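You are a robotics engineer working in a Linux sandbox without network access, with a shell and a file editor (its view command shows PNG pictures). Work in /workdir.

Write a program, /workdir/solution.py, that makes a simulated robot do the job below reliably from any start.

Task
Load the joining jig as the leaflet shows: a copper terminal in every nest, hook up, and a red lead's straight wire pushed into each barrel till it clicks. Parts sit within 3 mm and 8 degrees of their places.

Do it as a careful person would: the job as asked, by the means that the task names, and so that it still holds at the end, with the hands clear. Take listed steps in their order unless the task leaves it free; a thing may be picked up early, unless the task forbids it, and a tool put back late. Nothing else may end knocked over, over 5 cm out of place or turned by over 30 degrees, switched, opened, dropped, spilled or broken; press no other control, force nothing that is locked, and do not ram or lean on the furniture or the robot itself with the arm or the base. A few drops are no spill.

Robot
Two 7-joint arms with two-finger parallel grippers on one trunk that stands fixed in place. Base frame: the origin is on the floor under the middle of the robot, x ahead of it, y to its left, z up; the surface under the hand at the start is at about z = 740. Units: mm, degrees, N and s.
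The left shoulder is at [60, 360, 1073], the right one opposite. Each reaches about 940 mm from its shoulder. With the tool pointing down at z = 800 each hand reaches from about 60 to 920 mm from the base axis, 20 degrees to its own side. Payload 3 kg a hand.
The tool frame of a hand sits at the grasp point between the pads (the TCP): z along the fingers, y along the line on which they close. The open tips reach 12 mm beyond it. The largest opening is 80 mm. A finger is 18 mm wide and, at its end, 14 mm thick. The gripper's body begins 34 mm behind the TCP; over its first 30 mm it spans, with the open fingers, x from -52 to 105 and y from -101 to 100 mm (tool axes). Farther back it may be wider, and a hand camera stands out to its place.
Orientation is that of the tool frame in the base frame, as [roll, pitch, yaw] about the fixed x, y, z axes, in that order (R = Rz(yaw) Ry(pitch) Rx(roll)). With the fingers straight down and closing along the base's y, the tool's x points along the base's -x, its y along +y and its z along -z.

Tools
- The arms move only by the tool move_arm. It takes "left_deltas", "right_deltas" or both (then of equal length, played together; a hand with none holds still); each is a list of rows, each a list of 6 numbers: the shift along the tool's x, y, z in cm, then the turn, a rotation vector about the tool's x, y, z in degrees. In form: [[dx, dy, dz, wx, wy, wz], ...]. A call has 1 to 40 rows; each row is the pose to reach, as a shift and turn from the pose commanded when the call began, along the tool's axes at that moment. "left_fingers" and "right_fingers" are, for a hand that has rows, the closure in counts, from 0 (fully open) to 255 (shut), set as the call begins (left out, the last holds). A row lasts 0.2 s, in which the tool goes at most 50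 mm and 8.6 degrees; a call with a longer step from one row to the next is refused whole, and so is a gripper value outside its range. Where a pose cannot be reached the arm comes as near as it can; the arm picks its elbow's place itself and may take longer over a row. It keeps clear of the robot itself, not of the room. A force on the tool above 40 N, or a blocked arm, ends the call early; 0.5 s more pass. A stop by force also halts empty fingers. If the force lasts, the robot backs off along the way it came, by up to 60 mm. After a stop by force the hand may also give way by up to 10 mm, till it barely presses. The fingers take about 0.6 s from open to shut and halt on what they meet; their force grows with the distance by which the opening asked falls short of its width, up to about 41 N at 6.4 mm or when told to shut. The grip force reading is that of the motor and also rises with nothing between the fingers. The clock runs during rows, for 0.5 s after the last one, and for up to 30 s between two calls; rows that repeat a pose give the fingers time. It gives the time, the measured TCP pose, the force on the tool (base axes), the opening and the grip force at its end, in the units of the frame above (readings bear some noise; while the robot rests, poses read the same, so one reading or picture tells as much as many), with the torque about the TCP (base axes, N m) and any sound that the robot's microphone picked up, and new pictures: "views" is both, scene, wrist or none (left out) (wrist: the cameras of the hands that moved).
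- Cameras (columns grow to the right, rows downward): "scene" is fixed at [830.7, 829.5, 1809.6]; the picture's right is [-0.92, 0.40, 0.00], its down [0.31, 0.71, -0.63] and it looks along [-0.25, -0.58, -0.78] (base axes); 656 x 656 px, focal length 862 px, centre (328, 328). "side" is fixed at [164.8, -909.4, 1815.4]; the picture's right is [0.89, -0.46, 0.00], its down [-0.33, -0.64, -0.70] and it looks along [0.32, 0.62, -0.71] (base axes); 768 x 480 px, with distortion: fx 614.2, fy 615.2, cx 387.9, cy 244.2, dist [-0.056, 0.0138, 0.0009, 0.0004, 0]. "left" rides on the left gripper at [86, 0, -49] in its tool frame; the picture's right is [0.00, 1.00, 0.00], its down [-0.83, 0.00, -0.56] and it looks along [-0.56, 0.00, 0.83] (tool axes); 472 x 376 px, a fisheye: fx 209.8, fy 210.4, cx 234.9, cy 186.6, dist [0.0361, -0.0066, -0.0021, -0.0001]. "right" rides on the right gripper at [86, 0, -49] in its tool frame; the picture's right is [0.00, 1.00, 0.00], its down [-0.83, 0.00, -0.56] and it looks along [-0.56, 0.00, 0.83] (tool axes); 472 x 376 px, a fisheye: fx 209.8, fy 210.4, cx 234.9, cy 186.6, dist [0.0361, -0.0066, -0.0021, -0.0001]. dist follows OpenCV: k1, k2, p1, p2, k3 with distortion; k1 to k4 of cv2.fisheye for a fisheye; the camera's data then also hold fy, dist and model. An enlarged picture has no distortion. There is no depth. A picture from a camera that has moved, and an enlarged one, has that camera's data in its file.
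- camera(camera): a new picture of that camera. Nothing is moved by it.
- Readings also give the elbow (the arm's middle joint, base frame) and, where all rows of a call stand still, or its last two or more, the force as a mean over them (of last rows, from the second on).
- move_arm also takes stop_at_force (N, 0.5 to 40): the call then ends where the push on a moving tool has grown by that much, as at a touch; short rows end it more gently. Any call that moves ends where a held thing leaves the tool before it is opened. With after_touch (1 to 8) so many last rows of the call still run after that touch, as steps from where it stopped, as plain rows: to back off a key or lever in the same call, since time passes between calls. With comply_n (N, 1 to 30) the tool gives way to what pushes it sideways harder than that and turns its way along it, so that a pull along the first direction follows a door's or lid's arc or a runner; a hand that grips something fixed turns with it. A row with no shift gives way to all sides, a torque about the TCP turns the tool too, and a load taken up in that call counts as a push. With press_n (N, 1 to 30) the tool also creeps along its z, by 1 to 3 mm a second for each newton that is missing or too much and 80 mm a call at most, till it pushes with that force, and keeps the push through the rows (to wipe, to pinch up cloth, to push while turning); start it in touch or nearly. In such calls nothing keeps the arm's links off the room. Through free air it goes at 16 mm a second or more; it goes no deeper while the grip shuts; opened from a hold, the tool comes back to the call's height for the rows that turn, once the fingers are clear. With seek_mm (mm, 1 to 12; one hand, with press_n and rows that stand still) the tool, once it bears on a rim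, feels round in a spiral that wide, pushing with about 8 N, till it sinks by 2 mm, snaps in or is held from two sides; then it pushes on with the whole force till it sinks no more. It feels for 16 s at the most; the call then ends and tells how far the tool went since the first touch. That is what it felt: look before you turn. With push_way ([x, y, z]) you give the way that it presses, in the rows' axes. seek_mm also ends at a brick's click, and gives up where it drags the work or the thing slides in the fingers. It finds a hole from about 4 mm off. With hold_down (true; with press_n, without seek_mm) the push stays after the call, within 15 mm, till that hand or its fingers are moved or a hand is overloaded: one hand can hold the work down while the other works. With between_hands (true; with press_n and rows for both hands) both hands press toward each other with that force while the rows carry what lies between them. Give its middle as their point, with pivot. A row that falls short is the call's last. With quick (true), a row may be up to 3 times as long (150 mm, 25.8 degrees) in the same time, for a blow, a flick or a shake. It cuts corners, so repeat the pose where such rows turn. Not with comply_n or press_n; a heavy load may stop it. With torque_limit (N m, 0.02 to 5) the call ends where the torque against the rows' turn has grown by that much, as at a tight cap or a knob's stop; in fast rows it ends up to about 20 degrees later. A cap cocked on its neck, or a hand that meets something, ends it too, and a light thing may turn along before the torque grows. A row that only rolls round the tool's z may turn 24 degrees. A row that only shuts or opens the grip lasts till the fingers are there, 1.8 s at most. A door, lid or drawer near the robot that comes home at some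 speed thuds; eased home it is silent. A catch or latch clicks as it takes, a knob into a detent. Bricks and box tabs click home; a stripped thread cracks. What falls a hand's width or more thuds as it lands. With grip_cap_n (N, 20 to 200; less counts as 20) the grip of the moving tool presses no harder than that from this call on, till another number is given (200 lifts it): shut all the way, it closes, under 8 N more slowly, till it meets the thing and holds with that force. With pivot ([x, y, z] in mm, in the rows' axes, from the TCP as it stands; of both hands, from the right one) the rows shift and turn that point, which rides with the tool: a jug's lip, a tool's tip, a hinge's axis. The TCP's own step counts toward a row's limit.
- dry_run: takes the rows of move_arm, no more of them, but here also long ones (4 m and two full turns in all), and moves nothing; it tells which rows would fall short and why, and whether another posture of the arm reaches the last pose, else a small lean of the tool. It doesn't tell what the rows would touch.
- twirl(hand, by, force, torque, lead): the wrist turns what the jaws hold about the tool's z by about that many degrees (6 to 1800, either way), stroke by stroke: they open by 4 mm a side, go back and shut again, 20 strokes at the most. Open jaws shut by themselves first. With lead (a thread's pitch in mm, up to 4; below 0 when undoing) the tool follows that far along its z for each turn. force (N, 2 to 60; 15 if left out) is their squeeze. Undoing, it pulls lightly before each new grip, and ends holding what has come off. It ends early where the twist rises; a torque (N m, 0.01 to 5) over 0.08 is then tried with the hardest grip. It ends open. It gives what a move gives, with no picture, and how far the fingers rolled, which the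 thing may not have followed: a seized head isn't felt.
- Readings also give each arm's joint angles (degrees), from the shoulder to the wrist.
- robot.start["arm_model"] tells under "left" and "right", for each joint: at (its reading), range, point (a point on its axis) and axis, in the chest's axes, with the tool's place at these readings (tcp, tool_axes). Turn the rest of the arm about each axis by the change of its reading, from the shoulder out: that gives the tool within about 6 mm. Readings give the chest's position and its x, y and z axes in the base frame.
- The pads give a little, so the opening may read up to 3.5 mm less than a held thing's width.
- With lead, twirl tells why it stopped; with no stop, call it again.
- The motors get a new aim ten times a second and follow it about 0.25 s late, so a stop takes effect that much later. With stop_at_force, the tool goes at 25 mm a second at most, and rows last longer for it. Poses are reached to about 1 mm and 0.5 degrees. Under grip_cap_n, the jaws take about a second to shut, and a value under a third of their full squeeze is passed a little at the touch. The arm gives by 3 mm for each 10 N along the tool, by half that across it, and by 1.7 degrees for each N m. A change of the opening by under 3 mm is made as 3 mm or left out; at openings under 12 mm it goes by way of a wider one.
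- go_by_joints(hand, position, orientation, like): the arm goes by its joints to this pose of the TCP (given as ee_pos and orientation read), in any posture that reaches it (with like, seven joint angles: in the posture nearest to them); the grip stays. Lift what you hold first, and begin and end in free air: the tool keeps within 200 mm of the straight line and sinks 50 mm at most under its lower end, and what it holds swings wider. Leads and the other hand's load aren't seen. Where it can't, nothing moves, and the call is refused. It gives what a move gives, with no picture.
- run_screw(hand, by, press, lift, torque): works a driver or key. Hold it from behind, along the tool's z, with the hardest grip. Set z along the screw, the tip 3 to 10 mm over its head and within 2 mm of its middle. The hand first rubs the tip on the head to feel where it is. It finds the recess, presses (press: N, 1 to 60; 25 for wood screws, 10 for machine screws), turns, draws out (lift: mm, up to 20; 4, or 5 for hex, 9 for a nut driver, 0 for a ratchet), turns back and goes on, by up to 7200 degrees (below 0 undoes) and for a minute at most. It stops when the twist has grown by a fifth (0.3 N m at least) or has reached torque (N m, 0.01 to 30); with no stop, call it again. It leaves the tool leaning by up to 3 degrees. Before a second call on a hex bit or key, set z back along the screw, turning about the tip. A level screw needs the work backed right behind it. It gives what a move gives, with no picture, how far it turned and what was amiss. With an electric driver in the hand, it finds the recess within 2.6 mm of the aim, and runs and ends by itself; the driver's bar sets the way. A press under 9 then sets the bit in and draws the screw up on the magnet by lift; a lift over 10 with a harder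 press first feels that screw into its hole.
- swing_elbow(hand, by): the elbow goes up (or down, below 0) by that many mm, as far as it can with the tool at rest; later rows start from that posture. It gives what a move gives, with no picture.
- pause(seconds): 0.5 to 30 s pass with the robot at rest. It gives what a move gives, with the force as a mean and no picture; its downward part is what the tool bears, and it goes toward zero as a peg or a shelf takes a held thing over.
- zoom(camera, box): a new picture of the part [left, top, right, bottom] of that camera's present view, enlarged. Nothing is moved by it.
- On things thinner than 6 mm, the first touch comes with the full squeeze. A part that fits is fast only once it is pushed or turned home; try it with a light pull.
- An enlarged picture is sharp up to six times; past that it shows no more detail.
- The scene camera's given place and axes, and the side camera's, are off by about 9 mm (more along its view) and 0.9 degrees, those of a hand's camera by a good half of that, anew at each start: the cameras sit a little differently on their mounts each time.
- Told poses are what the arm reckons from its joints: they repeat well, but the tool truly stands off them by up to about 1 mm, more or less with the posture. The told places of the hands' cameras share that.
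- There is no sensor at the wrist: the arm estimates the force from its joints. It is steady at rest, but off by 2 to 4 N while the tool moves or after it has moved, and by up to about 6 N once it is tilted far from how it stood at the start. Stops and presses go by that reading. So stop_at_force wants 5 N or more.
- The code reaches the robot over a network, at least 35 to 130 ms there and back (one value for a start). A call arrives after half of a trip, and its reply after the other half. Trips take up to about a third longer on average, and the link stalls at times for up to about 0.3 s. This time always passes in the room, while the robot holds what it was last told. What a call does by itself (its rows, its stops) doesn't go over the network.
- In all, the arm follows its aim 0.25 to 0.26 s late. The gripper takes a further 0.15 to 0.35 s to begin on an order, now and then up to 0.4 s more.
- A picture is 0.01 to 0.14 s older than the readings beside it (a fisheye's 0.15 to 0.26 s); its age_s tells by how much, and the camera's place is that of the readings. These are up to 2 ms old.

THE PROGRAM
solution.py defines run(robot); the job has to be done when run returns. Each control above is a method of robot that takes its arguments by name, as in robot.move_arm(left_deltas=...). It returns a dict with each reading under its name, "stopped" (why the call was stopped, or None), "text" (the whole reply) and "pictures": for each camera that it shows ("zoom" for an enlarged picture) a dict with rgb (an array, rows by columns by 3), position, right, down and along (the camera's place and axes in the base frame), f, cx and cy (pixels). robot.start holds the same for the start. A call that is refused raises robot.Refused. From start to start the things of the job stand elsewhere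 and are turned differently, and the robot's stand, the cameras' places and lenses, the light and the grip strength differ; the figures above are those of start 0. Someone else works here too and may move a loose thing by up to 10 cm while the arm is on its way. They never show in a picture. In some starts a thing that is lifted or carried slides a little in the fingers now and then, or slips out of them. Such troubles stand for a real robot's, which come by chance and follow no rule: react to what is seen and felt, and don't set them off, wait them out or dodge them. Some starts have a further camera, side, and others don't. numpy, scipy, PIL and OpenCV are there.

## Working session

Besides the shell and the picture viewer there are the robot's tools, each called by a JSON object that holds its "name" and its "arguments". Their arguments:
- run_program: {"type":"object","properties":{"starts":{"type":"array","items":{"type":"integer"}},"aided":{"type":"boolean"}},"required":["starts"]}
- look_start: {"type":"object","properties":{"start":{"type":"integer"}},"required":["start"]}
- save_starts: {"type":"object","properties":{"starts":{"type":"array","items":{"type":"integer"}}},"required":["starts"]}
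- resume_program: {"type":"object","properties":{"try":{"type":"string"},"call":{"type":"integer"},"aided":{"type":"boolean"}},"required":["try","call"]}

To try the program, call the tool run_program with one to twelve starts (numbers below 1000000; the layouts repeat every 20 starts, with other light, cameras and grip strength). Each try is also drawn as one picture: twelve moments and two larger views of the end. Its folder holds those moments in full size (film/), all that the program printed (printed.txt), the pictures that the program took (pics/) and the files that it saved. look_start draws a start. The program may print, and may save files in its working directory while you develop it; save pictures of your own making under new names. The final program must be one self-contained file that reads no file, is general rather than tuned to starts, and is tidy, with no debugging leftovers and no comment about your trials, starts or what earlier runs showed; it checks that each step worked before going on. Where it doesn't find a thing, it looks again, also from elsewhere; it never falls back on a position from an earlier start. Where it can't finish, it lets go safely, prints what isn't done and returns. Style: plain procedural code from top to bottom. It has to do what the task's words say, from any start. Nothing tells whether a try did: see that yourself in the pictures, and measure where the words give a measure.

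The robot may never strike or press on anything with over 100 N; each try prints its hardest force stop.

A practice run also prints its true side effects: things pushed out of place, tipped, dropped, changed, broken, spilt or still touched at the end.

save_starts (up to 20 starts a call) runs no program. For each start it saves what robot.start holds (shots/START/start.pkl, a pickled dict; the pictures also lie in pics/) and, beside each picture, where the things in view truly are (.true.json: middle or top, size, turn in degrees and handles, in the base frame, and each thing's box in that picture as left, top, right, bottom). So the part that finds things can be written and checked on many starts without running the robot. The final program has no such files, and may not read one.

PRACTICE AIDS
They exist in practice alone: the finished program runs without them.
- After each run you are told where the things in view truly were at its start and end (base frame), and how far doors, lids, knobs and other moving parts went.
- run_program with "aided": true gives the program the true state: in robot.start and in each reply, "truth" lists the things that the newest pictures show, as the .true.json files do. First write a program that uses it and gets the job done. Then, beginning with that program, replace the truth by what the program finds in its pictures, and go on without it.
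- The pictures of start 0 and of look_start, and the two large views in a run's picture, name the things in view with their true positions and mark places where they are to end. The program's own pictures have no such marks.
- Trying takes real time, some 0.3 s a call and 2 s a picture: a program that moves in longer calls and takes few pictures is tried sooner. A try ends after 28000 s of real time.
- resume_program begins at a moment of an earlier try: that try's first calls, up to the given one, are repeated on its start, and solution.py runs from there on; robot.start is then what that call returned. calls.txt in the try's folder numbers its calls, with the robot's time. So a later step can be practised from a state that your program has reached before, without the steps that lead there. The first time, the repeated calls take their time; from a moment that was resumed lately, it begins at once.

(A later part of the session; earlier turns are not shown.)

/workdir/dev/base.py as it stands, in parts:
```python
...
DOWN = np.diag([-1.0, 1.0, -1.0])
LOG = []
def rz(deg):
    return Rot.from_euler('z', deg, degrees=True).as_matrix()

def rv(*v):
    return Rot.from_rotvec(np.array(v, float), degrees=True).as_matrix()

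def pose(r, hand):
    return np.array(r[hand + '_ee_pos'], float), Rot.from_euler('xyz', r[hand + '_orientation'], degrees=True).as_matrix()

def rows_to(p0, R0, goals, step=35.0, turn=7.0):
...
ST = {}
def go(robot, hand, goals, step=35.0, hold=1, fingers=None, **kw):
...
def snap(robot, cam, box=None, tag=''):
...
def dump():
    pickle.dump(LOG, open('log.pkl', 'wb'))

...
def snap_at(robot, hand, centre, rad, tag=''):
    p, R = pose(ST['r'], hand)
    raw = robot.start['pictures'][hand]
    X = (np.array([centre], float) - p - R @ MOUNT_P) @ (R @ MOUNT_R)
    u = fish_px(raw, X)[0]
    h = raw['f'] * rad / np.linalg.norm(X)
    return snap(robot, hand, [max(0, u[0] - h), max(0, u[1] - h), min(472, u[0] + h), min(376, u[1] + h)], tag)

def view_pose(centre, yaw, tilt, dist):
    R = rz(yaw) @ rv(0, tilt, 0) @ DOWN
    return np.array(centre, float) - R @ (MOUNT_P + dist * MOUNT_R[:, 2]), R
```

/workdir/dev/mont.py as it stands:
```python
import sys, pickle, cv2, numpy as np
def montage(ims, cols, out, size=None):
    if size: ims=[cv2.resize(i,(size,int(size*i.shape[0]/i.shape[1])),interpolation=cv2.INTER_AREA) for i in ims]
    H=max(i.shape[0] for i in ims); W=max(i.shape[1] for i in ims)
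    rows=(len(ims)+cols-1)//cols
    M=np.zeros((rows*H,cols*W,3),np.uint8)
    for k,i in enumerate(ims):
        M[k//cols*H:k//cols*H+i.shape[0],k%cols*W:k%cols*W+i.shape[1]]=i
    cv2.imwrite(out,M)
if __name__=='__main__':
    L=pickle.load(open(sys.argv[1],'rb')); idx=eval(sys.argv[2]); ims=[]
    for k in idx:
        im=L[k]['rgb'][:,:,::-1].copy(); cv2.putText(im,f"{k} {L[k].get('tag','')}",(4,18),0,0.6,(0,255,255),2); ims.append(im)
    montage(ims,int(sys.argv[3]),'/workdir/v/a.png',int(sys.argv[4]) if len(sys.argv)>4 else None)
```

View /workdir/v/a.png

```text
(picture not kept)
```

```bash
cd /workdir
cat > dev/e3.py <<'EOF'
def run(robot):
    ST['r'] = robot.start
    go(robot, 'right', [([450, -450, 1000], DOWN)])
    go(robot, 'left', [([450, 50, 790], DOWN)], fingers=178)
    go(robot, 'left', [([450, 50, 758], DOWN)], hold=2)
    for z in (754, 753, 752, 751, 750, 749, 748, 747):
        p, R = pose(ST['r'], 'left')
        go(robot, 'left', [(p + [0, 0, -1.0 if z < 754 else -4], R)], hold=3)
        print('   z', pose(ST['r'], 'left')[0])
        if ST['r']['left_ft_force'][2] > 12: break
    go(robot, 'left', [([450, 50, 800], DOWN)])
    # reach
    for x in (840, 850, 855, 860, 865):
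        p0, R0 = pose(ST['r'], 'left')
        rows = rows_to(p0, R0, [(np.array([x, 360, 760.]), DOWN)])
        print(x, robot.dry_run(left_deltas=rows)['text'][:400])
    # terminal
    R = rz(28.66) @ DOWN
    c = np.array([649.66, 262.41, 739.77]) + rz(28.66) @ [10, 0, 7.5 + TIP]
    go(robot, 'left', [([450, 50, 830], DOWN), (c + [0, 0, 70], R), (c + [0, 0, 30], R)], hold=2)
    snap_at(robot, 'left', c - [0, 0, 12], 45, 'pre')
    go(robot, 'left', [(c, R)], step=10, hold=2)
    go(robot, 'left', [(c, R)], step=10, hold=1)
    print(pose(ST['r'], 'left')[0] - c)
    snap_at(robot, 'left', c - [8, 4, 12], 32, 'around')
    go(robot, 'left', [], fingers=255, hold=0)
    print(ST['r']['text'])
    snap_at(robot, 'left', c - [8, 4, 12], 32, 'shut')
    n = np.array([578.25 + 5 + 30.5, -19.94 + 160, 749.71 + 1.47 + 7.5 + TIP])
    go(robot, 'left', [(c + [0, 0, 45], R), (n + [0, 0, 35], DOWN), (n + [0, 0, 15], DOWN)], hold=2)
    go(robot, 'left', [(n + [0, 0, 15], DOWN)], hold=1)
    snap_at(robot, 'left', n - [12, 0, 5], 45, 'hover')
    go(robot, 'left', [(n + [0, 0, 0.3], DOWN)], step=3, hold=2)
    snap_at(robot, 'left', n - [12, 0, 12], 45, 'down')
    go(robot, 'left', [], fingers=190, hold=0)
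    go(robot, 'left', [(n + [0, 0, 50], DOWN)])
    snap_at(robot, 'left', n - [12, 0, 12], 45, 'left')
    go(robot, 'left', [([450, 480, 950], DOWN)])
    # lead
    R = rz(-16.92) @ DOWN
    c = np.array([514.2, -331.41, 740 + 4.2 + TIP])
    go(robot, 'right', [(c + [0, 0, 70], R), (c + [0, 0, 30], R)], hold=2, fingers=178)
    snap_at(robot, 'right', c - [0, 0, 10], 45, 'pre')
    go(robot, 'right', [(c, R)], step=10, hold=2)
    go(robot, 'right', [(c, R)], step=10, hold=1)
    print(pose(ST['r'], 'right')[0] - c)
    go(robot, 'right', [], fingers=255, hold=0)
    snap_at(robot, 'right', c - [0, 0, 10], 36, 'shut')
    n = np.array([578.25 - 1 - 33.4, -19.94 + 160, 749.71 + 4.3 + TIP])
    go(robot, 'right', [(c + [0, 0, 45], R), (n + [0, 0, 35], DOWN), (n + [0, 0, 12], DOWN)], hold=2)
    go(robot, 'right', [(n + [0, 0, 12], DOWN)], hold=1)
    snap_at(robot, 'right', n - [0, 0, 2], 45, 'hover')
    go(robot, 'right', [(n, DOWN)], step=3, hold=2)
    go(robot, 'right', [(n, DOWN)], step=3, hold=1)
    snap_at(robot, 'right', n - [0, 0, 10], 45, 'down')
    for k in range(16):
        p, R = pose(ST['r'], 'right')
        r = robot.move_arm(right_deltas=[[-(0.3 if k < 4 else 0.1), 0, 0, 0, 0, 0]] * 3)
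        ST['r'] = r
        print(k, np.round(pose(r, 'right')[0] - n, 1), r['right_ft_force'], r['right_moment'], r['stopped'], [l for l in r['text'].split('\n') if 'sound' in l or 'click' in l], [k for k in r if 'sound' in k])
        if r['right_ft_force'][0] < -30: break
    snap_at(robot, 'right', n + [18, 0, -10], 45, 'pushed')
    robot.move_arm(right_deltas=[[0.4, 0, 0, 0, 0, 0]] * 3)
    go(robot, 'right', [], fingers=190, hold=0)
    go(robot, 'right', [(n + [30, 0, 60], DOWN)])
    snap_at(robot, 'right', n + [30, 0, -10], 55, 'done')
    go(robot, 'right', [view_pose([585, 140, 756], 70, 0, 150)])
    snap_at(robot, 'right', [585, 140, 756], 55, 'side')
    snap(robot, 'scene', [200, 180, 440, 420])
    snap(robot, 'side', [230, 100, 470, 300])
    dump()
TIP = 11
EOF
cat dev/base.py dev/e3.py > solution.py
```

```text
(no output)
```

{"name": "run_program", "arguments": {"starts": [0]}}

```text
start 0: the program ran to its end; ended at 77 s after 70 calls; force stops 0; side effects: none; picture: runs/006_start0/film.png
truly, at the start (base frame, mm): large copper terminal middle [430.0, 199.0, 747.0], turned -109.0 degrees; large copper terminal middle [498.0, 250.0, 747.0], turned -108.0 degrees; large copper terminal middle [534.0, 368.0, 747.0], turned -46.0 degrees; large copper terminal middle [572.0, 225.0, 747.0], turned -101.0 degrees; large copper terminal middle [539.0, 304.0, 747.0], turned -111.0 degrees; large copper terminal middle [649.0, 262.0, 747.0], turned -61.0 degrees; large copper terminal middle [787.0, 226.0, 747.0], turned -117.0 degrees; large copper terminal middle [780.0, 310.0, 747.0], turned -59.0 degrees; large copper terminal middle [686.0, 324.0, 747.0], turned -113.0 degrees; thick red lead middle [520.0, -284.0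, 746.0], turned -94.0 degrees; thick red lead middle [517.0, -334.0, 746.0], turned -107.0 degrees; thick red lead middle [499.0, -412.0, 746.0], turned -88.0 degrees; thick red lead middle [693.0, -213.0, 746.0], turned -96.0 degrees; thick red lead middle [597.0, -277.0, 746.0], turned -137.0 degrees; thick red lead middle [599.0, -420.0, 746.0], turned -127.0 degrees; thick red lead middle [672.0, -276.0, 746.0], turned -70.0 degrees
truly, at the end (base frame, mm): large copper terminal middle [430.0, 199.0, 747.0], turned -109.0 degrees; large copper terminal middle [498.0, 250.0, 747.0], turned -108.0 degrees; large copper terminal middle [534.0, 368.0, 747.0], turned -46.0 degrees; large copper terminal middle [572.0, 225.0, 747.0], turned -101.0 degrees; large copper terminal middle [539.0, 304.0, 747.0], turned -111.0 degrees; large copper terminal middle [604.0, 140.0, 759.0], turned -90.0 degrees; large copper terminal middle [787.0, 226.0, 747.0], turned -117.0 degrees; large copper terminal middle [780.0, 310.0, 747.0], turned -59.0 degrees; large copper terminal middle [686.0, 324.0, 747.0], turned -113.0 degrees; thick red lead middle [520.0, -284.0, 746.0], turned -94.0 degrees; thick red lead middle [565.0, 138.0, 757.0], turned -90.0 degrees; thick red lead middle [499.0, -412.0, 746.0], turned -88.0 degrees; thick red lead middle [693.0, -213.0, 746.0], turned -96.0 degrees; thick red lead middle [597.0, -277.0, 746.0], turned -137.0 degrees; thick red lead middle [599.0, -420.0, 746.0], turned -127.0 degrees; thick red lead middle [672.0, -276.0, 746.0], turned -70.0 degrees
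[0.2 0.1 0.1] F [0.7, -0.6, 0.0] w 20.4 0.1 t 33.6 None 
left go [450. 480. 950.] err [-0.3  0.2 -1.2] [-0.  -0.2  0. ] F [1.2, 0.9, 1.4] w 20.4 0.1 t 36.8 None 
right go [ 514.2 -331.4  785.2] err [-0.4 -0.4 -0.4] [-0.1   0.03  0.02] F [0.6, -0.6, 0.9] w 24.4 0.0 t 39.6 None 
right go [ 514.2 -331.4  755.2] err [-0.2 -0.4  0. ] [-0.1   0.03  0.02] F [1.2, -1.7, 1.7] w 24.4 0.0 t 41.2 None 
right go [ 514.2 -331.4  755.2] err [0.6 0.5 0.1] [-0.1   0.03  0.02] F [1.4, -1.5, 0.7] w 24.4 0.0 t 42.1 None 
[0.6  0.51 0.1 ]
right go [ 514.8 -330.9  755.3] err [-0.1 -0.1  0. ] [ 0.45 -0.24  0.  ] F [1.4, 0.2, 1.1] w 12.0 41.4 t 43.3 None 
right go [543.8 140.1 777. ] err [ 0.4 -0.3 -0.8] [ 0.1  0.1 -0.2] F [1.1, 0.1, 0.1] w 12.0 40.9 t 47.7 None 
right go [543.8 140.1 777. ] err [ 0.4 -0.6 -0.8] [-0.3  0.2  0.1] F [0.6, -0.3, -0.5] w 12.0 41.0 t 48.6 None 
right go [543.8 140.1 765. ] err [0.4 0.8 0.6] [0.1 0.1 0.1] F [0.2, -0.6, 1.9] w 12.0 40.4 t 50.4 None 
right go [543.8 140.1 765. ] err [-0.2  0.1  0.3] [0.1 0.  0.2] F [-0.7, -1.6, 2.8] w 12.0 40.9 t 51.4 None 
0 [ 2.1 -0.4  0.5] [-0.8, 0.4, 2.8] [-0.21, 0.15, -0.02] None [] []
1 [ 5.4 -0.5  0.2] [-1.6, 0.8, 1.9] [-0.12, 0.04, -0.04] None [] []
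2 [ 8.1 -0.1  0.3] [-1.0, 1.4, 4.6] [-0.22, 0.21, -0.09] None [] []
3 [11.5 -0.4  0.4] [0.2, -1.9, 2.5] [0.07, 0.24, -0.14] None [] []
4 [12.4 -0.6  0.3] [-0.6, 0.5, 2.5] [-0.05, 0.15, -0.13] None [] []
5 [13.4 -0.1  0.3] [-0.2, -0.5, 4.3] [0.02, 0.3, -0.01] None [] []
6 [13.9 -0.2  0.3] [-1.2, 0.5, 4.1] [0.01, 0.19, 0.0] None [] []
7 [14.9  0.   0.4] [-2.8, 0.1, 4.7] [-0.05, -0.09, 0.02] None [] []
8 [15.2 -0.1  0.4] [-3.4, 0.8, 4.6] [-0.04, -0.07, 0.02] None [] []
9 [16.8 -0.3  0.4] [-2.7, -1.4, 3.9] [0.05, 0.09, 0.06] None [] []
10 [16.9 -0.2  0.4] [-6.6, -2.2, 4.0] [-0.05, 0.09, 0.04] None [] []
11 [16.9 -0.2  0.4] [-6.5, -2.3, 4.1] [-0.04, 0.1, 0.04] None [] []
12 [16.9 -0.1  0.4] [-8.1, -1.7, 2.6] [-0.04, 0.09, 0.04] None [] []
13 [18.   0.   0.3] [-7.7, 0.1, 2.1] [-0.24, 0.14, 0.06] None [] []
14 [18.   0.   0.3] [-10.0, -0.7, 2.8] [-0.24, 0.14, 0.03] None [] []
15 [18.   0.1  0.3] [-13.9, -3.0, 4.2] [-0.25, 0.12, -0.03] None [] []
right go [561.9 140.2 765.3] err [-0.1 -0.2 -0.1] [ 0.2 -0.1  0. ] F [-0.5, 0.9, -0.6] w 19.9 0.0 t 72.6 None 
right go [573.8 140.1 825. ] err [ 1.9 -0.4 -0.2] [-0.1 -0.1  0.1] F [-0.4, -0.5, 0.0] w 19.9 0.1 t 73.8 None 
right go [585.5 141.5 831. ] err [-0.5  0.1 -0. ] [ 0.19 -0.07 -0.1 ] F [0.7, -0.5, 1.0] w 19.9 0.1 t 76.6 None
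```

```bash
cd /workdir; d=$(ls -d runs/* | tail -1); echo $d; head -40 $d/printed.txt | cut -c1-330; python3 dev/mont.py $d/log.pkl "range(0,12)" 4
```

```text
runs/006_start0
right go [ 450. -450. 1000.] err [-0.7 -0.2  0.7] [ 0.1 -0.  -0. ] F [0.2, 0.9, 0.0] w 80.0 0.0 t 2.5 None 
left go [450.  50. 790.] err [-0.3  0.1 -0.4] [0.1 0.1 0.2] F [-0.6, -0.4, -0.9] w 24.0 0.1 t 5.2 None 
left go [450.  50. 758.] err [0.5 0.7 0.1] [-0.1 -0.3 -0.3] F [0.1, -0.5, 0.3] w 24.0 0.0 t 6.4 None 
left go [450.5  50.7 754.1] err [0.1 0.  0.2] [0. 0. 0.] F [1.3, -0.7, -0.3] w 24.0 0.0 t 7.7 None 
   z [450.6  50.7 754.3]
left go [450.6  50.7 753.3] err [-0.1 -0.5  0.5] [0. 0. 0.] F [0.8, -1.0, -0.3] w 24.0 0.1 t 9.1 None 
   z [450.5  50.2 753.8]
left go [450.5  50.2 752.8] err [ 0.  -0.3 -0.1] [0. 0. 0.] F [0.4, -0.2, 0.5] w 24.0 0.0 t 10.4 None 
   z [450.5  49.9 752.7]
left go [450.5  49.9 751.7] err [0.1 0.  0.7] [0. 0. 0.] F [0.8, -0.4, 2.9] w 24.0 0.0 t 11.8 None 
   z [450.6  49.9 752.4]
left go [450.6  49.9 751.4] err [ 0.  -0.1  0.9] [ 0.1 -0.   0. ] F [-0.2, 0.4, 6.5] w 24.1 0.1 t 13.1 None 
   z [450.6  49.8 752.3]
left go [450.6  49.8 751.3] err [0. 0. 1.] [0. 0. 0.] F [-1.0, 1.2, 8.9] w 24.1 0.1 t 14.5 None 
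   z [450.6  49.8 752.3]
left go [450.6  49.8 751.3] err [0. 0. 1.] [ 0.   0.1 -0. ] F [-1.6, 1.7, 11.4] w 24.1 0.4 t 15.8 None 
   z [450.6  49.8 752.3]
left go [450.6  49.8 751.3] err [0. 0. 1.] [0. 0. 0.] F [-2.2, 2.2, 14.2] w 24.1 0.7 t 17.2 None 
   z [450.6  49.8 752.3]
left go [450.  50. 800.] err [-1.1  0.6 -4.9] [ 0.  -0.1  0.2] F [1.3, 0.2, -1.2] w 24.0 0.2 t 18.3 None 
840 every row is in reach
850 every row is in reach
855 every row is in reach
860 every row is in reach
865 left hand would fall short: row 15 (row 15: the arm is stretched; short by 10.0 mm and 0.0 degrees; no clear posture reaches the last pose from here; it does with the tool turned by [0.0, -30.0, 0.0] degrees about the base axes)
left go [658.4 267.2 788.3] err [ 1.6 -0.6 -1.1] [-0.06  0.31 -0.26] F [1.0, -0.1, -0.9] w 24.0 0.2 t 21.9 None 
left go [658.4 267.2 758.3] err [-0.   0.2  0.2] [-0.26 -0.14  0.34] F [0.6, -0.1, 0.4] w 24.0 0.1 t 23.5 None 
left go [658.4 267.2 758.3] err [ 0.2 -0.   0.3] [ 0.4   0.1  -0.16] F [-0.1, 0.0, -0.5] w 24.0 0.1 t 24.5 None 
[ 0.16518791 -0.00611017  0.33      ]
left go [658.6 267.2 758.6] err [ 0.   0.  -0.1] [0. 0. 0.] F [-0.2, 0.1, -0.3] w 11.4 40.6 t 25.7 None 
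clock: 25.7
left_ee_pos: [658.6, 267.2, 758.5]
left_orientation: [179.6, 0.1, -151.5]
left_ft_force: [-0.2, 0.1, -0.3]
left_mean force: [-0.18, -0.07, -0.31]
left_moment: [-0.04, 0.12, 0.04]
left_width: 11.4
left_grip_force: 40.6
left_joint angles: [6.1, 39.4, 2.6, 112.4, -4.2, 28.4, 40.3]
left_elbow: [322.0, 328.2, 1265.0]
```

```bash
cd /workdir && sed -n 41,60p runs/006_start0/printed.txt | cut -c1-250
```

```text
right_ee_pos: [449.8, -449.9, 1000.2]
right_orientation: [-180.0, 0.0, 180.0]
right_ft_force: [0.0, 1.2, 0.4]
right_mean force: [-0.05, 1.17, 0.42]
right_moment: [-0.13, 0.15, 0.22]
right_width: 80.0
right_grip_force: 0.2
right_joint angles: [-4.1, -20.4, -9.0, 151.3, -4.1, 48.9, -9.8]
right_elbow: [26.0, -371.0, 1398.0]
left joints allow a turn about the tool's z of: [280.0, -120.0]
chest position: [0.0, 0.0, 1073.0]
chest axes: [[1.0, 0.0, 0.0], [0.0, 1.0, 0.0], [0.0, 0.0, 1.0]]
left go [613.8 140.1 784.7] err [-0.1 -0.3 -0.1] [-0.2 -0.1  0.2] F [0.0, 0.0, -0.9] w 11.4 41.5 t 28.3 None 
left go [613.8 140.1 784.7] err [-0.  -0.3 -0.1] [-0.2 -0.1 -0.3] F [0.6, -0.6, -0.5] w 11.4 41.4 t 29.2 None 
left go [613.8 140.1 770. ] err [-0.   0.2  0.2] [ 0.2  0.1 -0. ] F [-0.2, 0.9, 0.5] w 11.4 41.0 t 31.2 None 
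left go [613.7 140.3 770.2] err [0. 0. 0.] [0. 0. 0.] F [0.1, 0.9, 0.7] w 20.4 0.0 t 32.5 None 
left go [613.8 140.1 819.7] err [0.2 0.5 0.2] [0.2 0.1 0.1] F [0.7, -0.6, 0.0] w 20.4 0.1 t 33.6 None 
left go [450. 480. 950.] err [-0.3  0.2 -1.2] [-0.  -0.2  0. ] F [1.2, 0.9, 1.4] w 20.4 0.1 t 36.8 None 
right go [ 514.2 -331.4  785.2] err [-0.4 -0.4 -0.4] [-0.1   0.03  0.02] F [0.6, -0.6, 0.9] w 24.4 0.0 t 39.6 None 
right go [ 514.2 -331.4  755.2] err [-0.2 -0.4  0. ] [-0.1   0.03  0.02] F [1.2, -1.7, 1.7] w 24.4 0.0 t 41.2 None 
```

View /workdir/v/a.png

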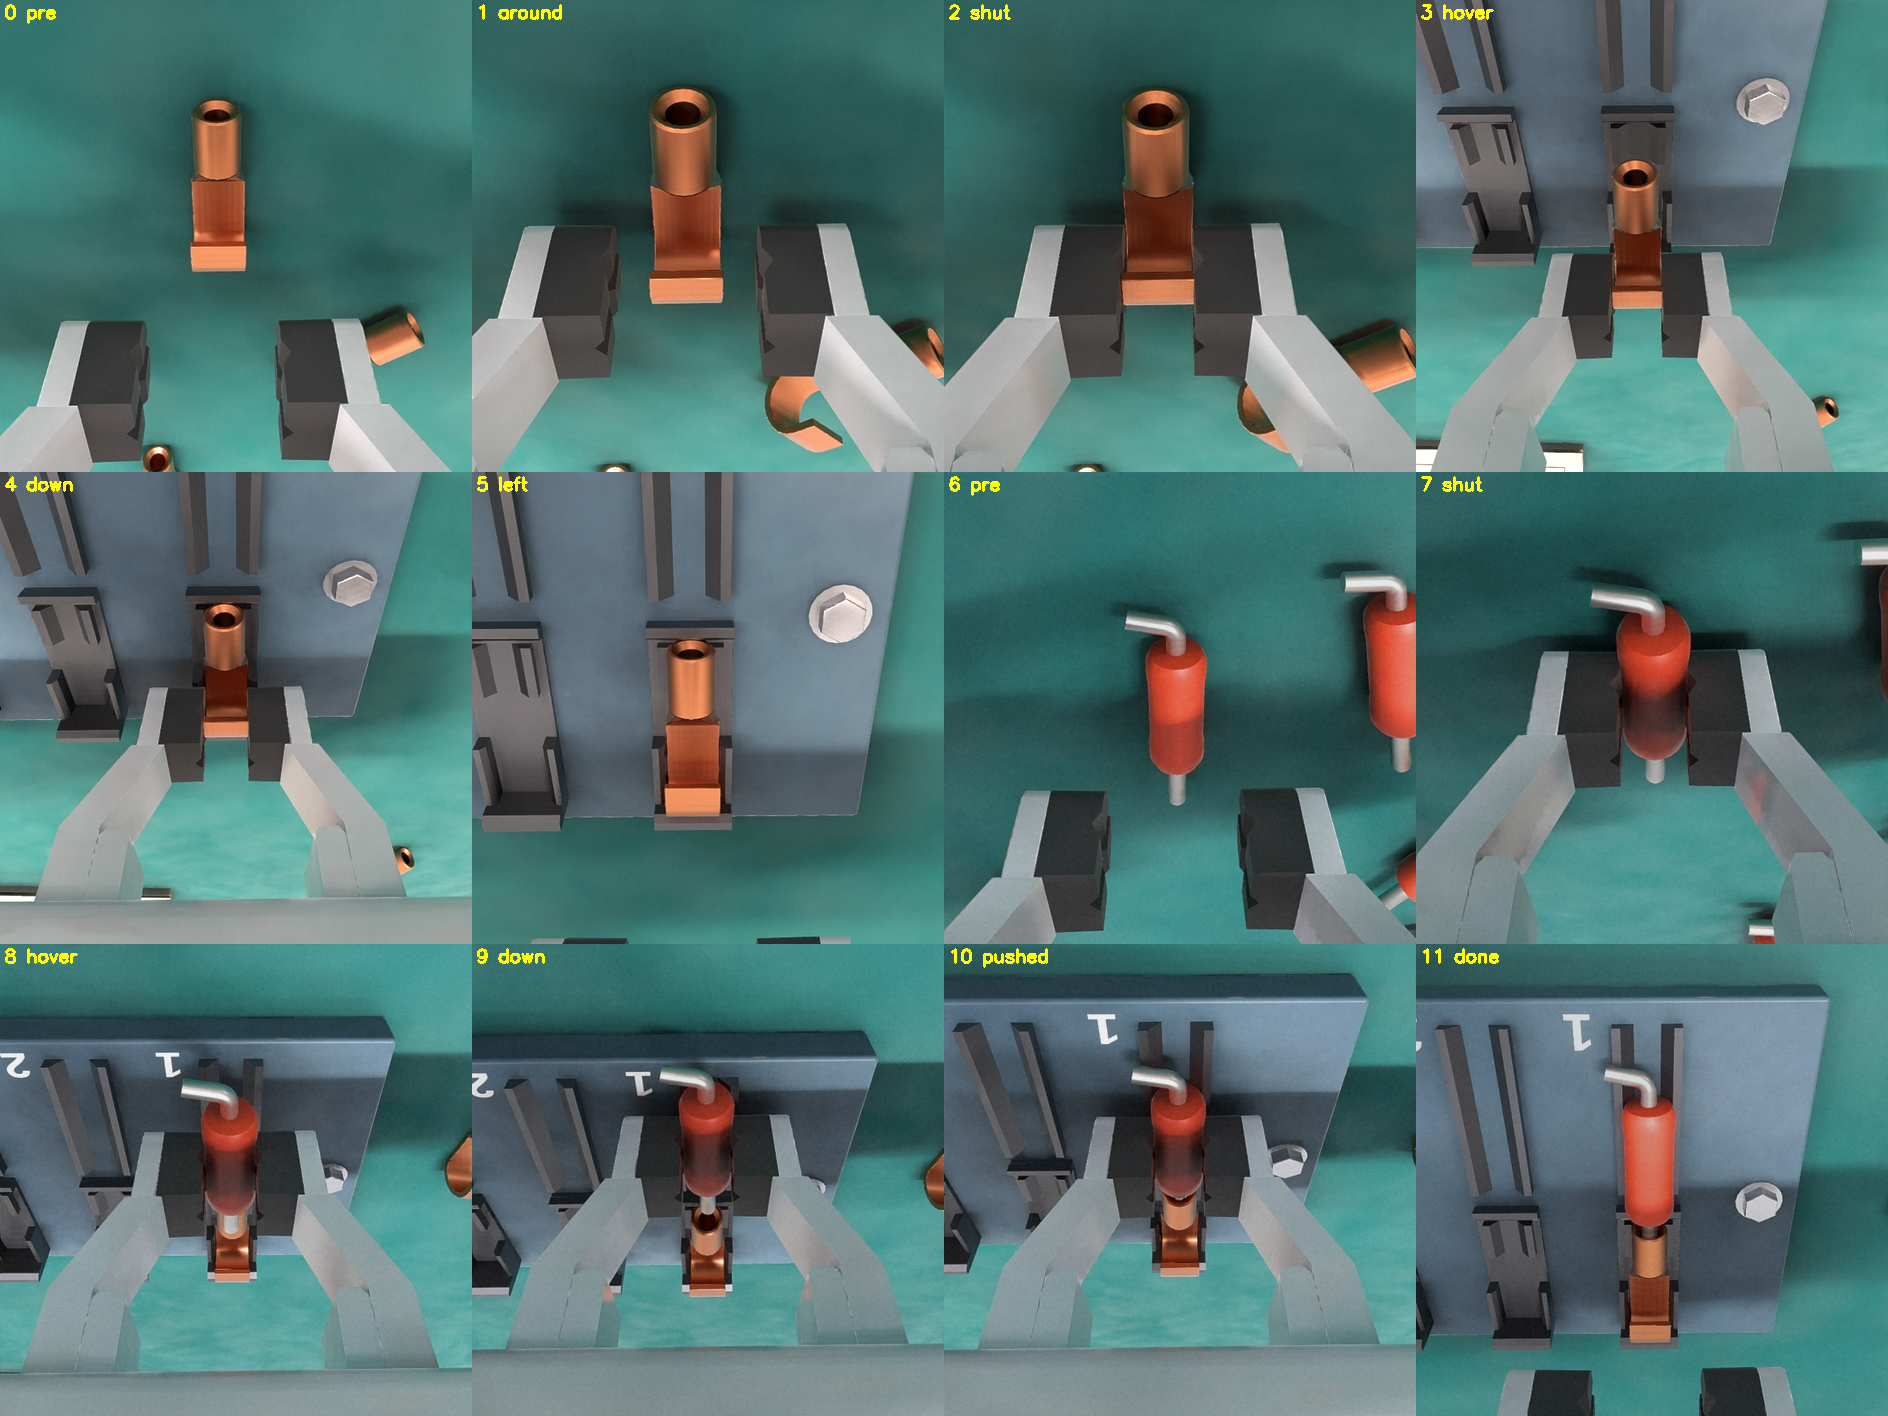

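```bash
cd /workdir && python3 - <<'EOF'
s=open('dev/e3.py').read()
a=s.index("    go(robot, 'left', [([450, 50, 790]"); b=s.index("    # terminal")
s=s[:a]+'''    p0, R0 = pose(ST['r'], 'left')
    rng = np.random.default_rng(0)
    for k in range(22):
        if k < 8: q, Q = np.array([600, 200, 880]) + rng.uniform(-90, 90, 3), rz(rng.uniform(-40, 40)) @ DOWN
        elif k < 16: q, Q = p0 + rng.uniform(-5, 5, 3), R0
        else: q, Q = p0, R0
        rows = rows_to(p0, R0, [(q, Q)]); rows += [rows[-1]] * (k % 2 * 2)
        r = ST['r'] = robot.move_arm(left_deltas=rows, left_fingers=178)
        p, R = pose(r, 'left'); p0, R0 = q, Q
        print('CMD', k, np.round(p - q, 1), np.round(Rot.from_matrix(R @ Q.T).as_rotvec(degrees=True), 2), r['left_ft_force'], r['chest position'])
'''+s[b:]
s=s.replace("go(robot, 'left', [([450, 50, 830], DOWN), (c","go(robot, 'left', [(c").replace("    print(ST['r']['text'])\n","")
s=s.replace("range(16)","range(26)").replace("[l for l in r['text'].split('\\n') if 'sound' in l or 'click' in l], [k for k in r if 'sound' in k]","[l for l in r['text'].split('\\n') if not l.startswith(('left', 'right', 'chest', 'clock'))]")
s=s.replace("[[0.4, 0, 0, 0, 0, 0]] * 3)","[[0.4, 0, 0, 0, 0, 0]] * 3); ST['r'] = robot.move_arm(right_deltas=[[0.4, 0, 0, 0, 0, 0]] * 3); print(ST['r']['right_ft_force'], pose(ST['r'], 'right')[0] - n)")
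s=s.replace("TIP = 11","TIP = 12.4")
s=s.replace("    snap(robot, 'scene', [200, 180, 440, 420])\n    snap(robot, 'side', [230, 100, 470, 300])\n","""    go(robot, 'left', [([620, 330, 830], rz(0) @ DOWN)], fingers=178)
    for yaw, d in ((90, 0), (-90, 0)):
        go(robot, 'right', [([560, -150, 900], DOWN)])
        go(robot, 'right', [([620, 60, 900], rz(90) @ rv(0, -50, 0) @ DOWN)])
        snap(robot, 'right', None, 'hand side')
        snap(robot, 'right', [135, 90, 335, 290], 'hand side')
        LOG[-1]['other'] = pose(ST['r'], 'left')
        go(robot, 'left', [([620, 360, 830], rz(-90) @ DOWN)])
""")
open('dev/e4.py','w').write(s)
EOF
cat dev/base.py dev/e4.py > solution.py
```

```text
(no output)
```

{"name": "run_program", "arguments": {"starts": [0]}}

```text
start 0: the program ran to its end; ended at 125 s after 96 calls; force stops 0; side effects: none; picture: runs/007_start0/film.png
truly, at the start (base frame, mm): large copper terminal middle [430.0, 199.0, 747.0], turned -109.0 degrees; large copper terminal middle [498.0, 250.0, 747.0], turned -108.0 degrees; large copper terminal middle [534.0, 368.0, 747.0], turned -46.0 degrees; large copper terminal middle [572.0, 225.0, 747.0], turned -101.0 degrees; large copper terminal middle [539.0, 304.0, 747.0], turned -111.0 degrees; large copper terminal middle [649.0, 262.0, 747.0], turned -61.0 degrees; large copper terminal middle [787.0, 226.0, 747.0], turned -117.0 degrees; large copper terminal middle [780.0, 310.0, 747.0], turned -59.0 degrees; large copper terminal middle [686.0, 324.0, 747.0], turned -113.0 degrees; thick red lead middle [520.0, -284.0, 746.0], turned -94.0 degrees; thick red lead middle [517.0, -334.0, 746.0], turned -107.0 degrees; thick red lead middle [499.0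, -412.0, 746.0], turned -88.0 degrees; thick red lead middle [693.0, -213.0, 746.0], turned -96.0 degrees; thick red lead middle [597.0, -277.0, 746.0], turned -137.0 degrees; thick red lead middle [599.0, -420.0, 746.0], turned -127.0 degrees; thick red lead middle [672.0, -276.0, 746.0], turned -70.0 degrees
truly, at the end (base frame, mm): large copper terminal middle [430.0, 199.0, 747.0], turned -109.0 degrees; large copper terminal middle [498.0, 250.0, 747.0], turned -108.0 degrees; large copper terminal middle [534.0, 368.0, 747.0], turned -46.0 degrees; large copper terminal middle [572.0, 225.0, 747.0], turned -101.0 degrees; large copper terminal middle [539.0, 304.0, 747.0], turned -111.0 degrees; large copper terminal middle [604.0, 140.0, 759.0], turned -90.0 degrees; large copper terminal middle [787.0, 226.0, 747.0], turned -117.0 degrees; large copper terminal middle [780.0, 310.0, 747.0], turned -59.0 degrees; large copper terminal middle [686.0, 324.0, 747.0], turned -113.0 degrees; thick red lead middle [520.0, -284.0, 746.0], turned -94.0 degrees; thick red lead middle [565.0, 139.0, 757.0], turned -90.0 degrees; thick red lead middle [499.0, -412.0, 746.0], turned -88.0 degrees; thick red lead middle [693.0, -213.0, 746.0], turned -96.0 degrees; thick red lead middle [597.0, -277.0, 746.0], turned -137.0 degrees; thick red lead middle [599.0, -420.0, 746.0], turned -127.0 degrees; thick red lead middle [672.0, -276.0, 746.0], turned -70.0 degrees
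one []
6 [13.6  0.2  0.5] [-1.8, 0.3, 2.4] [-0.06, -0.02, 0.11] None []
7 [15.8  0.3  0.5] [-0.1, -0.3, 2.7] [-0.06, -0.06, 0.08] None []
8 [16.8  0.2  0.5] [-1.2, 0.1, 4.0] [-0.11, -0.11, 0.07] None []
9 [17.1  0.3  0.5] [-0.2, 0.5, 2.5] [-0.03, 0.02, 0.09] None []
10 [17.2  0.3  0.5] [-4.0, -2.6, 3.7] [-0.06, 0.02, 0.13] None []
11 [17.4  0.3  0.5] [-6.2, -2.6, 3.9] [-0.07, -0.03, 0.07] None []
12 [17.4  0.3  0.5] [-8.1, -2.4, 4.3] [-0.07, -0.02, 0.07] None []
13 [18.4  0.2  0.6] [-7.4, -2.1, 3.6] [-0.26, 0.08, 0.0] None ['heard: snap']
14 [18.4  0.2  0.6] [-11.8, -3.9, 6.4] [-0.29, -0.04, -0.08] None []
15 [18.4  0.2  0.6] [-13.8, -3.6, 6.8] [-0.28, -0.04, -0.07] None []
16 [18.5  0.2  0.6] [-15.7, -3.5, 7.3] [-0.29, -0.03, -0.06] None []
17 [18.5  0.2  0.6] [-18.9, -5.9, 8.5] [-0.29, 0.04, -0.05] None []
18 [18.6  0.2  0.5] [-20.8, -5.9, 8.9] [-0.28, 0.07, -0.05] None []
19 [18.8  0.2  0.5] [-25.4, -8.4, 9.9] [-0.29, 0.04, -0.11] None []
20 [18.8  0.2  0.5] [-25.4, -8.4, 9.7] [-0.28, 0.05, -0.11] None []
21 [19.1  0.4  0.2] [-26.9, -8.8, 9.4] [-0.19, 0.15, -0.1] None []
22 [20.2  0.4 -0.2] [-27.2, -10.4, 9.9] [-0.18, 0.19, -0.08] None []
23 [20.5  0.4 -0.3] [-29.3, -10.9, 10.1] [-0.18, 0.27, -0.08] None []
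24 [21.   0.5 -0.4] [-29.9, -11.0, 10.2] [-0.15, 0.26, -0.11] None []
25 [21.4  0.5 -0.5] [-31.3, -10.7, 10.8] [-0.15, 0.24, -0.11] None []
[-13.4, -4.3, 5.0] [21.25  0.44 -0.51]
right go [565.1 140.5 765.9] err [ 0.  -0.3 -0.1] [-0.1  0.1  0. ] F [-1.0, 0.8, 0.3] w 20.7 0.0 t 99.6 None 
right go [573.8 140.1 826.4] err [ 3.4 -0.9  0.2] [ 0.4 -1.1  0. ] F [-0.4, 1.3, 1.3] w 20.7 0.1 t 100.8 None 
right go [585.5 141.5 831. ] err [0.6 0.8 0.2] [0.1  0.28 0.1 ] F [0.0, 0.5, -0.7] w 20.7 0.0 t 103.8 None 
left go [620. 330. 830.] err [-0.5 -0.5  0.3] [ 0.1 -0.1  0.1] F [-0.8, 0.5, -1.2] w 24.3 0.0 t 106.3 None 
right go [ 560. -150.  900.] err [-1.3  0.  -0.1] [-0.2 -0.2 -0.1] F [-0.5, 1.6, -0.3] w 20.7 0.1 t 109.3 None 
right go [620.  60. 900.] err [0.  0.1 0.3] [ 0.2  -0.19 -0.13] F [0.1, 0.3, 1.6] w 20.7 0.0 t 113.0 None 
left go [620. 360. 830.] err [ 0.5 -0.3 -0.3] [-0.1  0.  -0.2] F [0.3, 0.1, 0.2] w 24.3 0.0 t 116.5 None 
right go [ 560. -150.  900.] err [ 0.5 -0.1  0.7] [-0.1  0.3  0. ] F [0.7, 2.0, -0.3] w 20.7 0.1 t 120.2 None 
right go [620.  60. 900.] err [-0.7  0.1 -0.2] [ 0.   -0.26  0.39] F [0.7, 0.6, 0.7] w 20.7 0.0 t 124.0 None 
left go [620. 360. 830.] err [-0.3  0.1  0.8] [-0.1  0.  -0.2] F [0.4, -0.4, -0.7] w 24.3 0.1 t 125.1 None
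```

```bash
cd /workdir && d=$(ls -d runs/* | tail -1); echo $d; grep CMD $d/printed.txt | cut -c1-130; python3 dev/mont.py $d/log.pkl "range(11,17)" 3
```

```text
runs/007_start0
CMD 0 [ 0.1  0.4 -0.2] [-0.14 -0.02 -0.12] [-0.7, 0.5, 0.2] [-0.2, 0.1, 1073.0]
CMD 1 [ 0.   0.2 -0.2] [ 0.03 -0.09 -0.16] [1.7, -0.9, -0.5] [0.0, 0.0, 1073.0]
CMD 2 [-0.4  0.7 -0.2] [ 0.03 -0.28 -0.02] [0.2, 0.5, 0.7] [-0.1, 0.0, 1073.0]
CMD 3 [ 0.1  0.2 -0.1] [ 0.18  0.14 -0.25] [-0.5, 0.4, 0.3] [0.0, 0.0, 1073.0]
CMD 4 [-0.7  0.1  0.6] [-0.09  0.11  0.09] [1.0, -1.2, 0.6] [-0.2, -0.2, 1073.0]
CMD 5 [-0.3  0.9 -0.1] [ 0.14 -0.18 -0.17] [1.1, 0.4, -0.2] [0.0, 0.0, 1073.0]
CMD 6 [0.3 0.2 0.4] [-0.19  0.23 -0.07] [0.7, 0.7, 0.2] [-0.1, 0.0, 1073.0]
CMD 7 [0.  0.2 0.1] [-0.07  0.21 -0.01] [0.8, 0.1, -0.2] [0.0, 0.0, 1073.0]
CMD 8 [ 1.   0.2 -0.1] [-0.07  0.21  0.09] [0.2, 0.6, -0.3] [0.0, 0.0, 1073.0]
CMD 9 [-0.2  0.5  0.3] [-0.07  0.21  0.09] [0.9, 0.2, -0.3] [0.0, 0.0, 1073.0]
CMD 10 [-0.7  0.3 -0.4] [0.03 0.2  0.09] [1.1, -0.3, 0.0] [0.0, 0.0, 1073.0]
CMD 11 [0.5 0.5 0.1] [-0.07  0.21  0.09] [1.0, -0.3, -0.2] [0.0, 0.0, 1073.0]
CMD 12 [-0.3  0.5  0.1] [-0.07  0.21  0.09] [2.1, -0.5, 0.0] [0.0, 0.0, 1073.0]
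CMD 13 [-0.1  0.3  0. ] [-0.07  0.21  0.09] [1.3, 1.2, 0.2] [0.0, 0.0, 1073.0]
CMD 14 [0.3 0.5 0.3] [0.03 0.2  0.09] [0.3, 0.1, 0.0] [0.1, 0.0, 1073.0]
CMD 15 [-0.1  0.3  0.4] [-0.07  0.21  0.09] [1.3, 0.1, -0.1] [0.0, 0.0, 1073.0]
CMD 16 [-0.1  0.4  0.3] [-0.07  0.21  0.09] [1.5, 0.3, 0.1] [0.0, 0.0, 1073.0]
CMD 17 [-0.1  0.4  0.3] [-0.07  0.21  0.09] [1.4, 0.2, 0.1] [0.0, 0.0, 1073.0]
CMD 18 [-0.1  0.4  0.3] [-0.07  0.21  0.09] [1.4, 0.0, 0.1] [0.0, 0.0, 1073.0]
CMD 19 [-0.1  0.4  0.3] [-0.07  0.21  0.09] [1.5, 0.2, 0.1] [0.0, 0.0, 1073.0]
CMD 20 [-0.1  0.4  0.3] [-0.07  0.21  0.09] [1.5, 0.4, -0.1] [0.0, 0.0, 1073.0]
CMD 21 [-0.1  0.4  0.3] [-0.07  0.21  0.09] [1.4, 0.3, 0.1] [0.0, 0.0, 1073.0]
```

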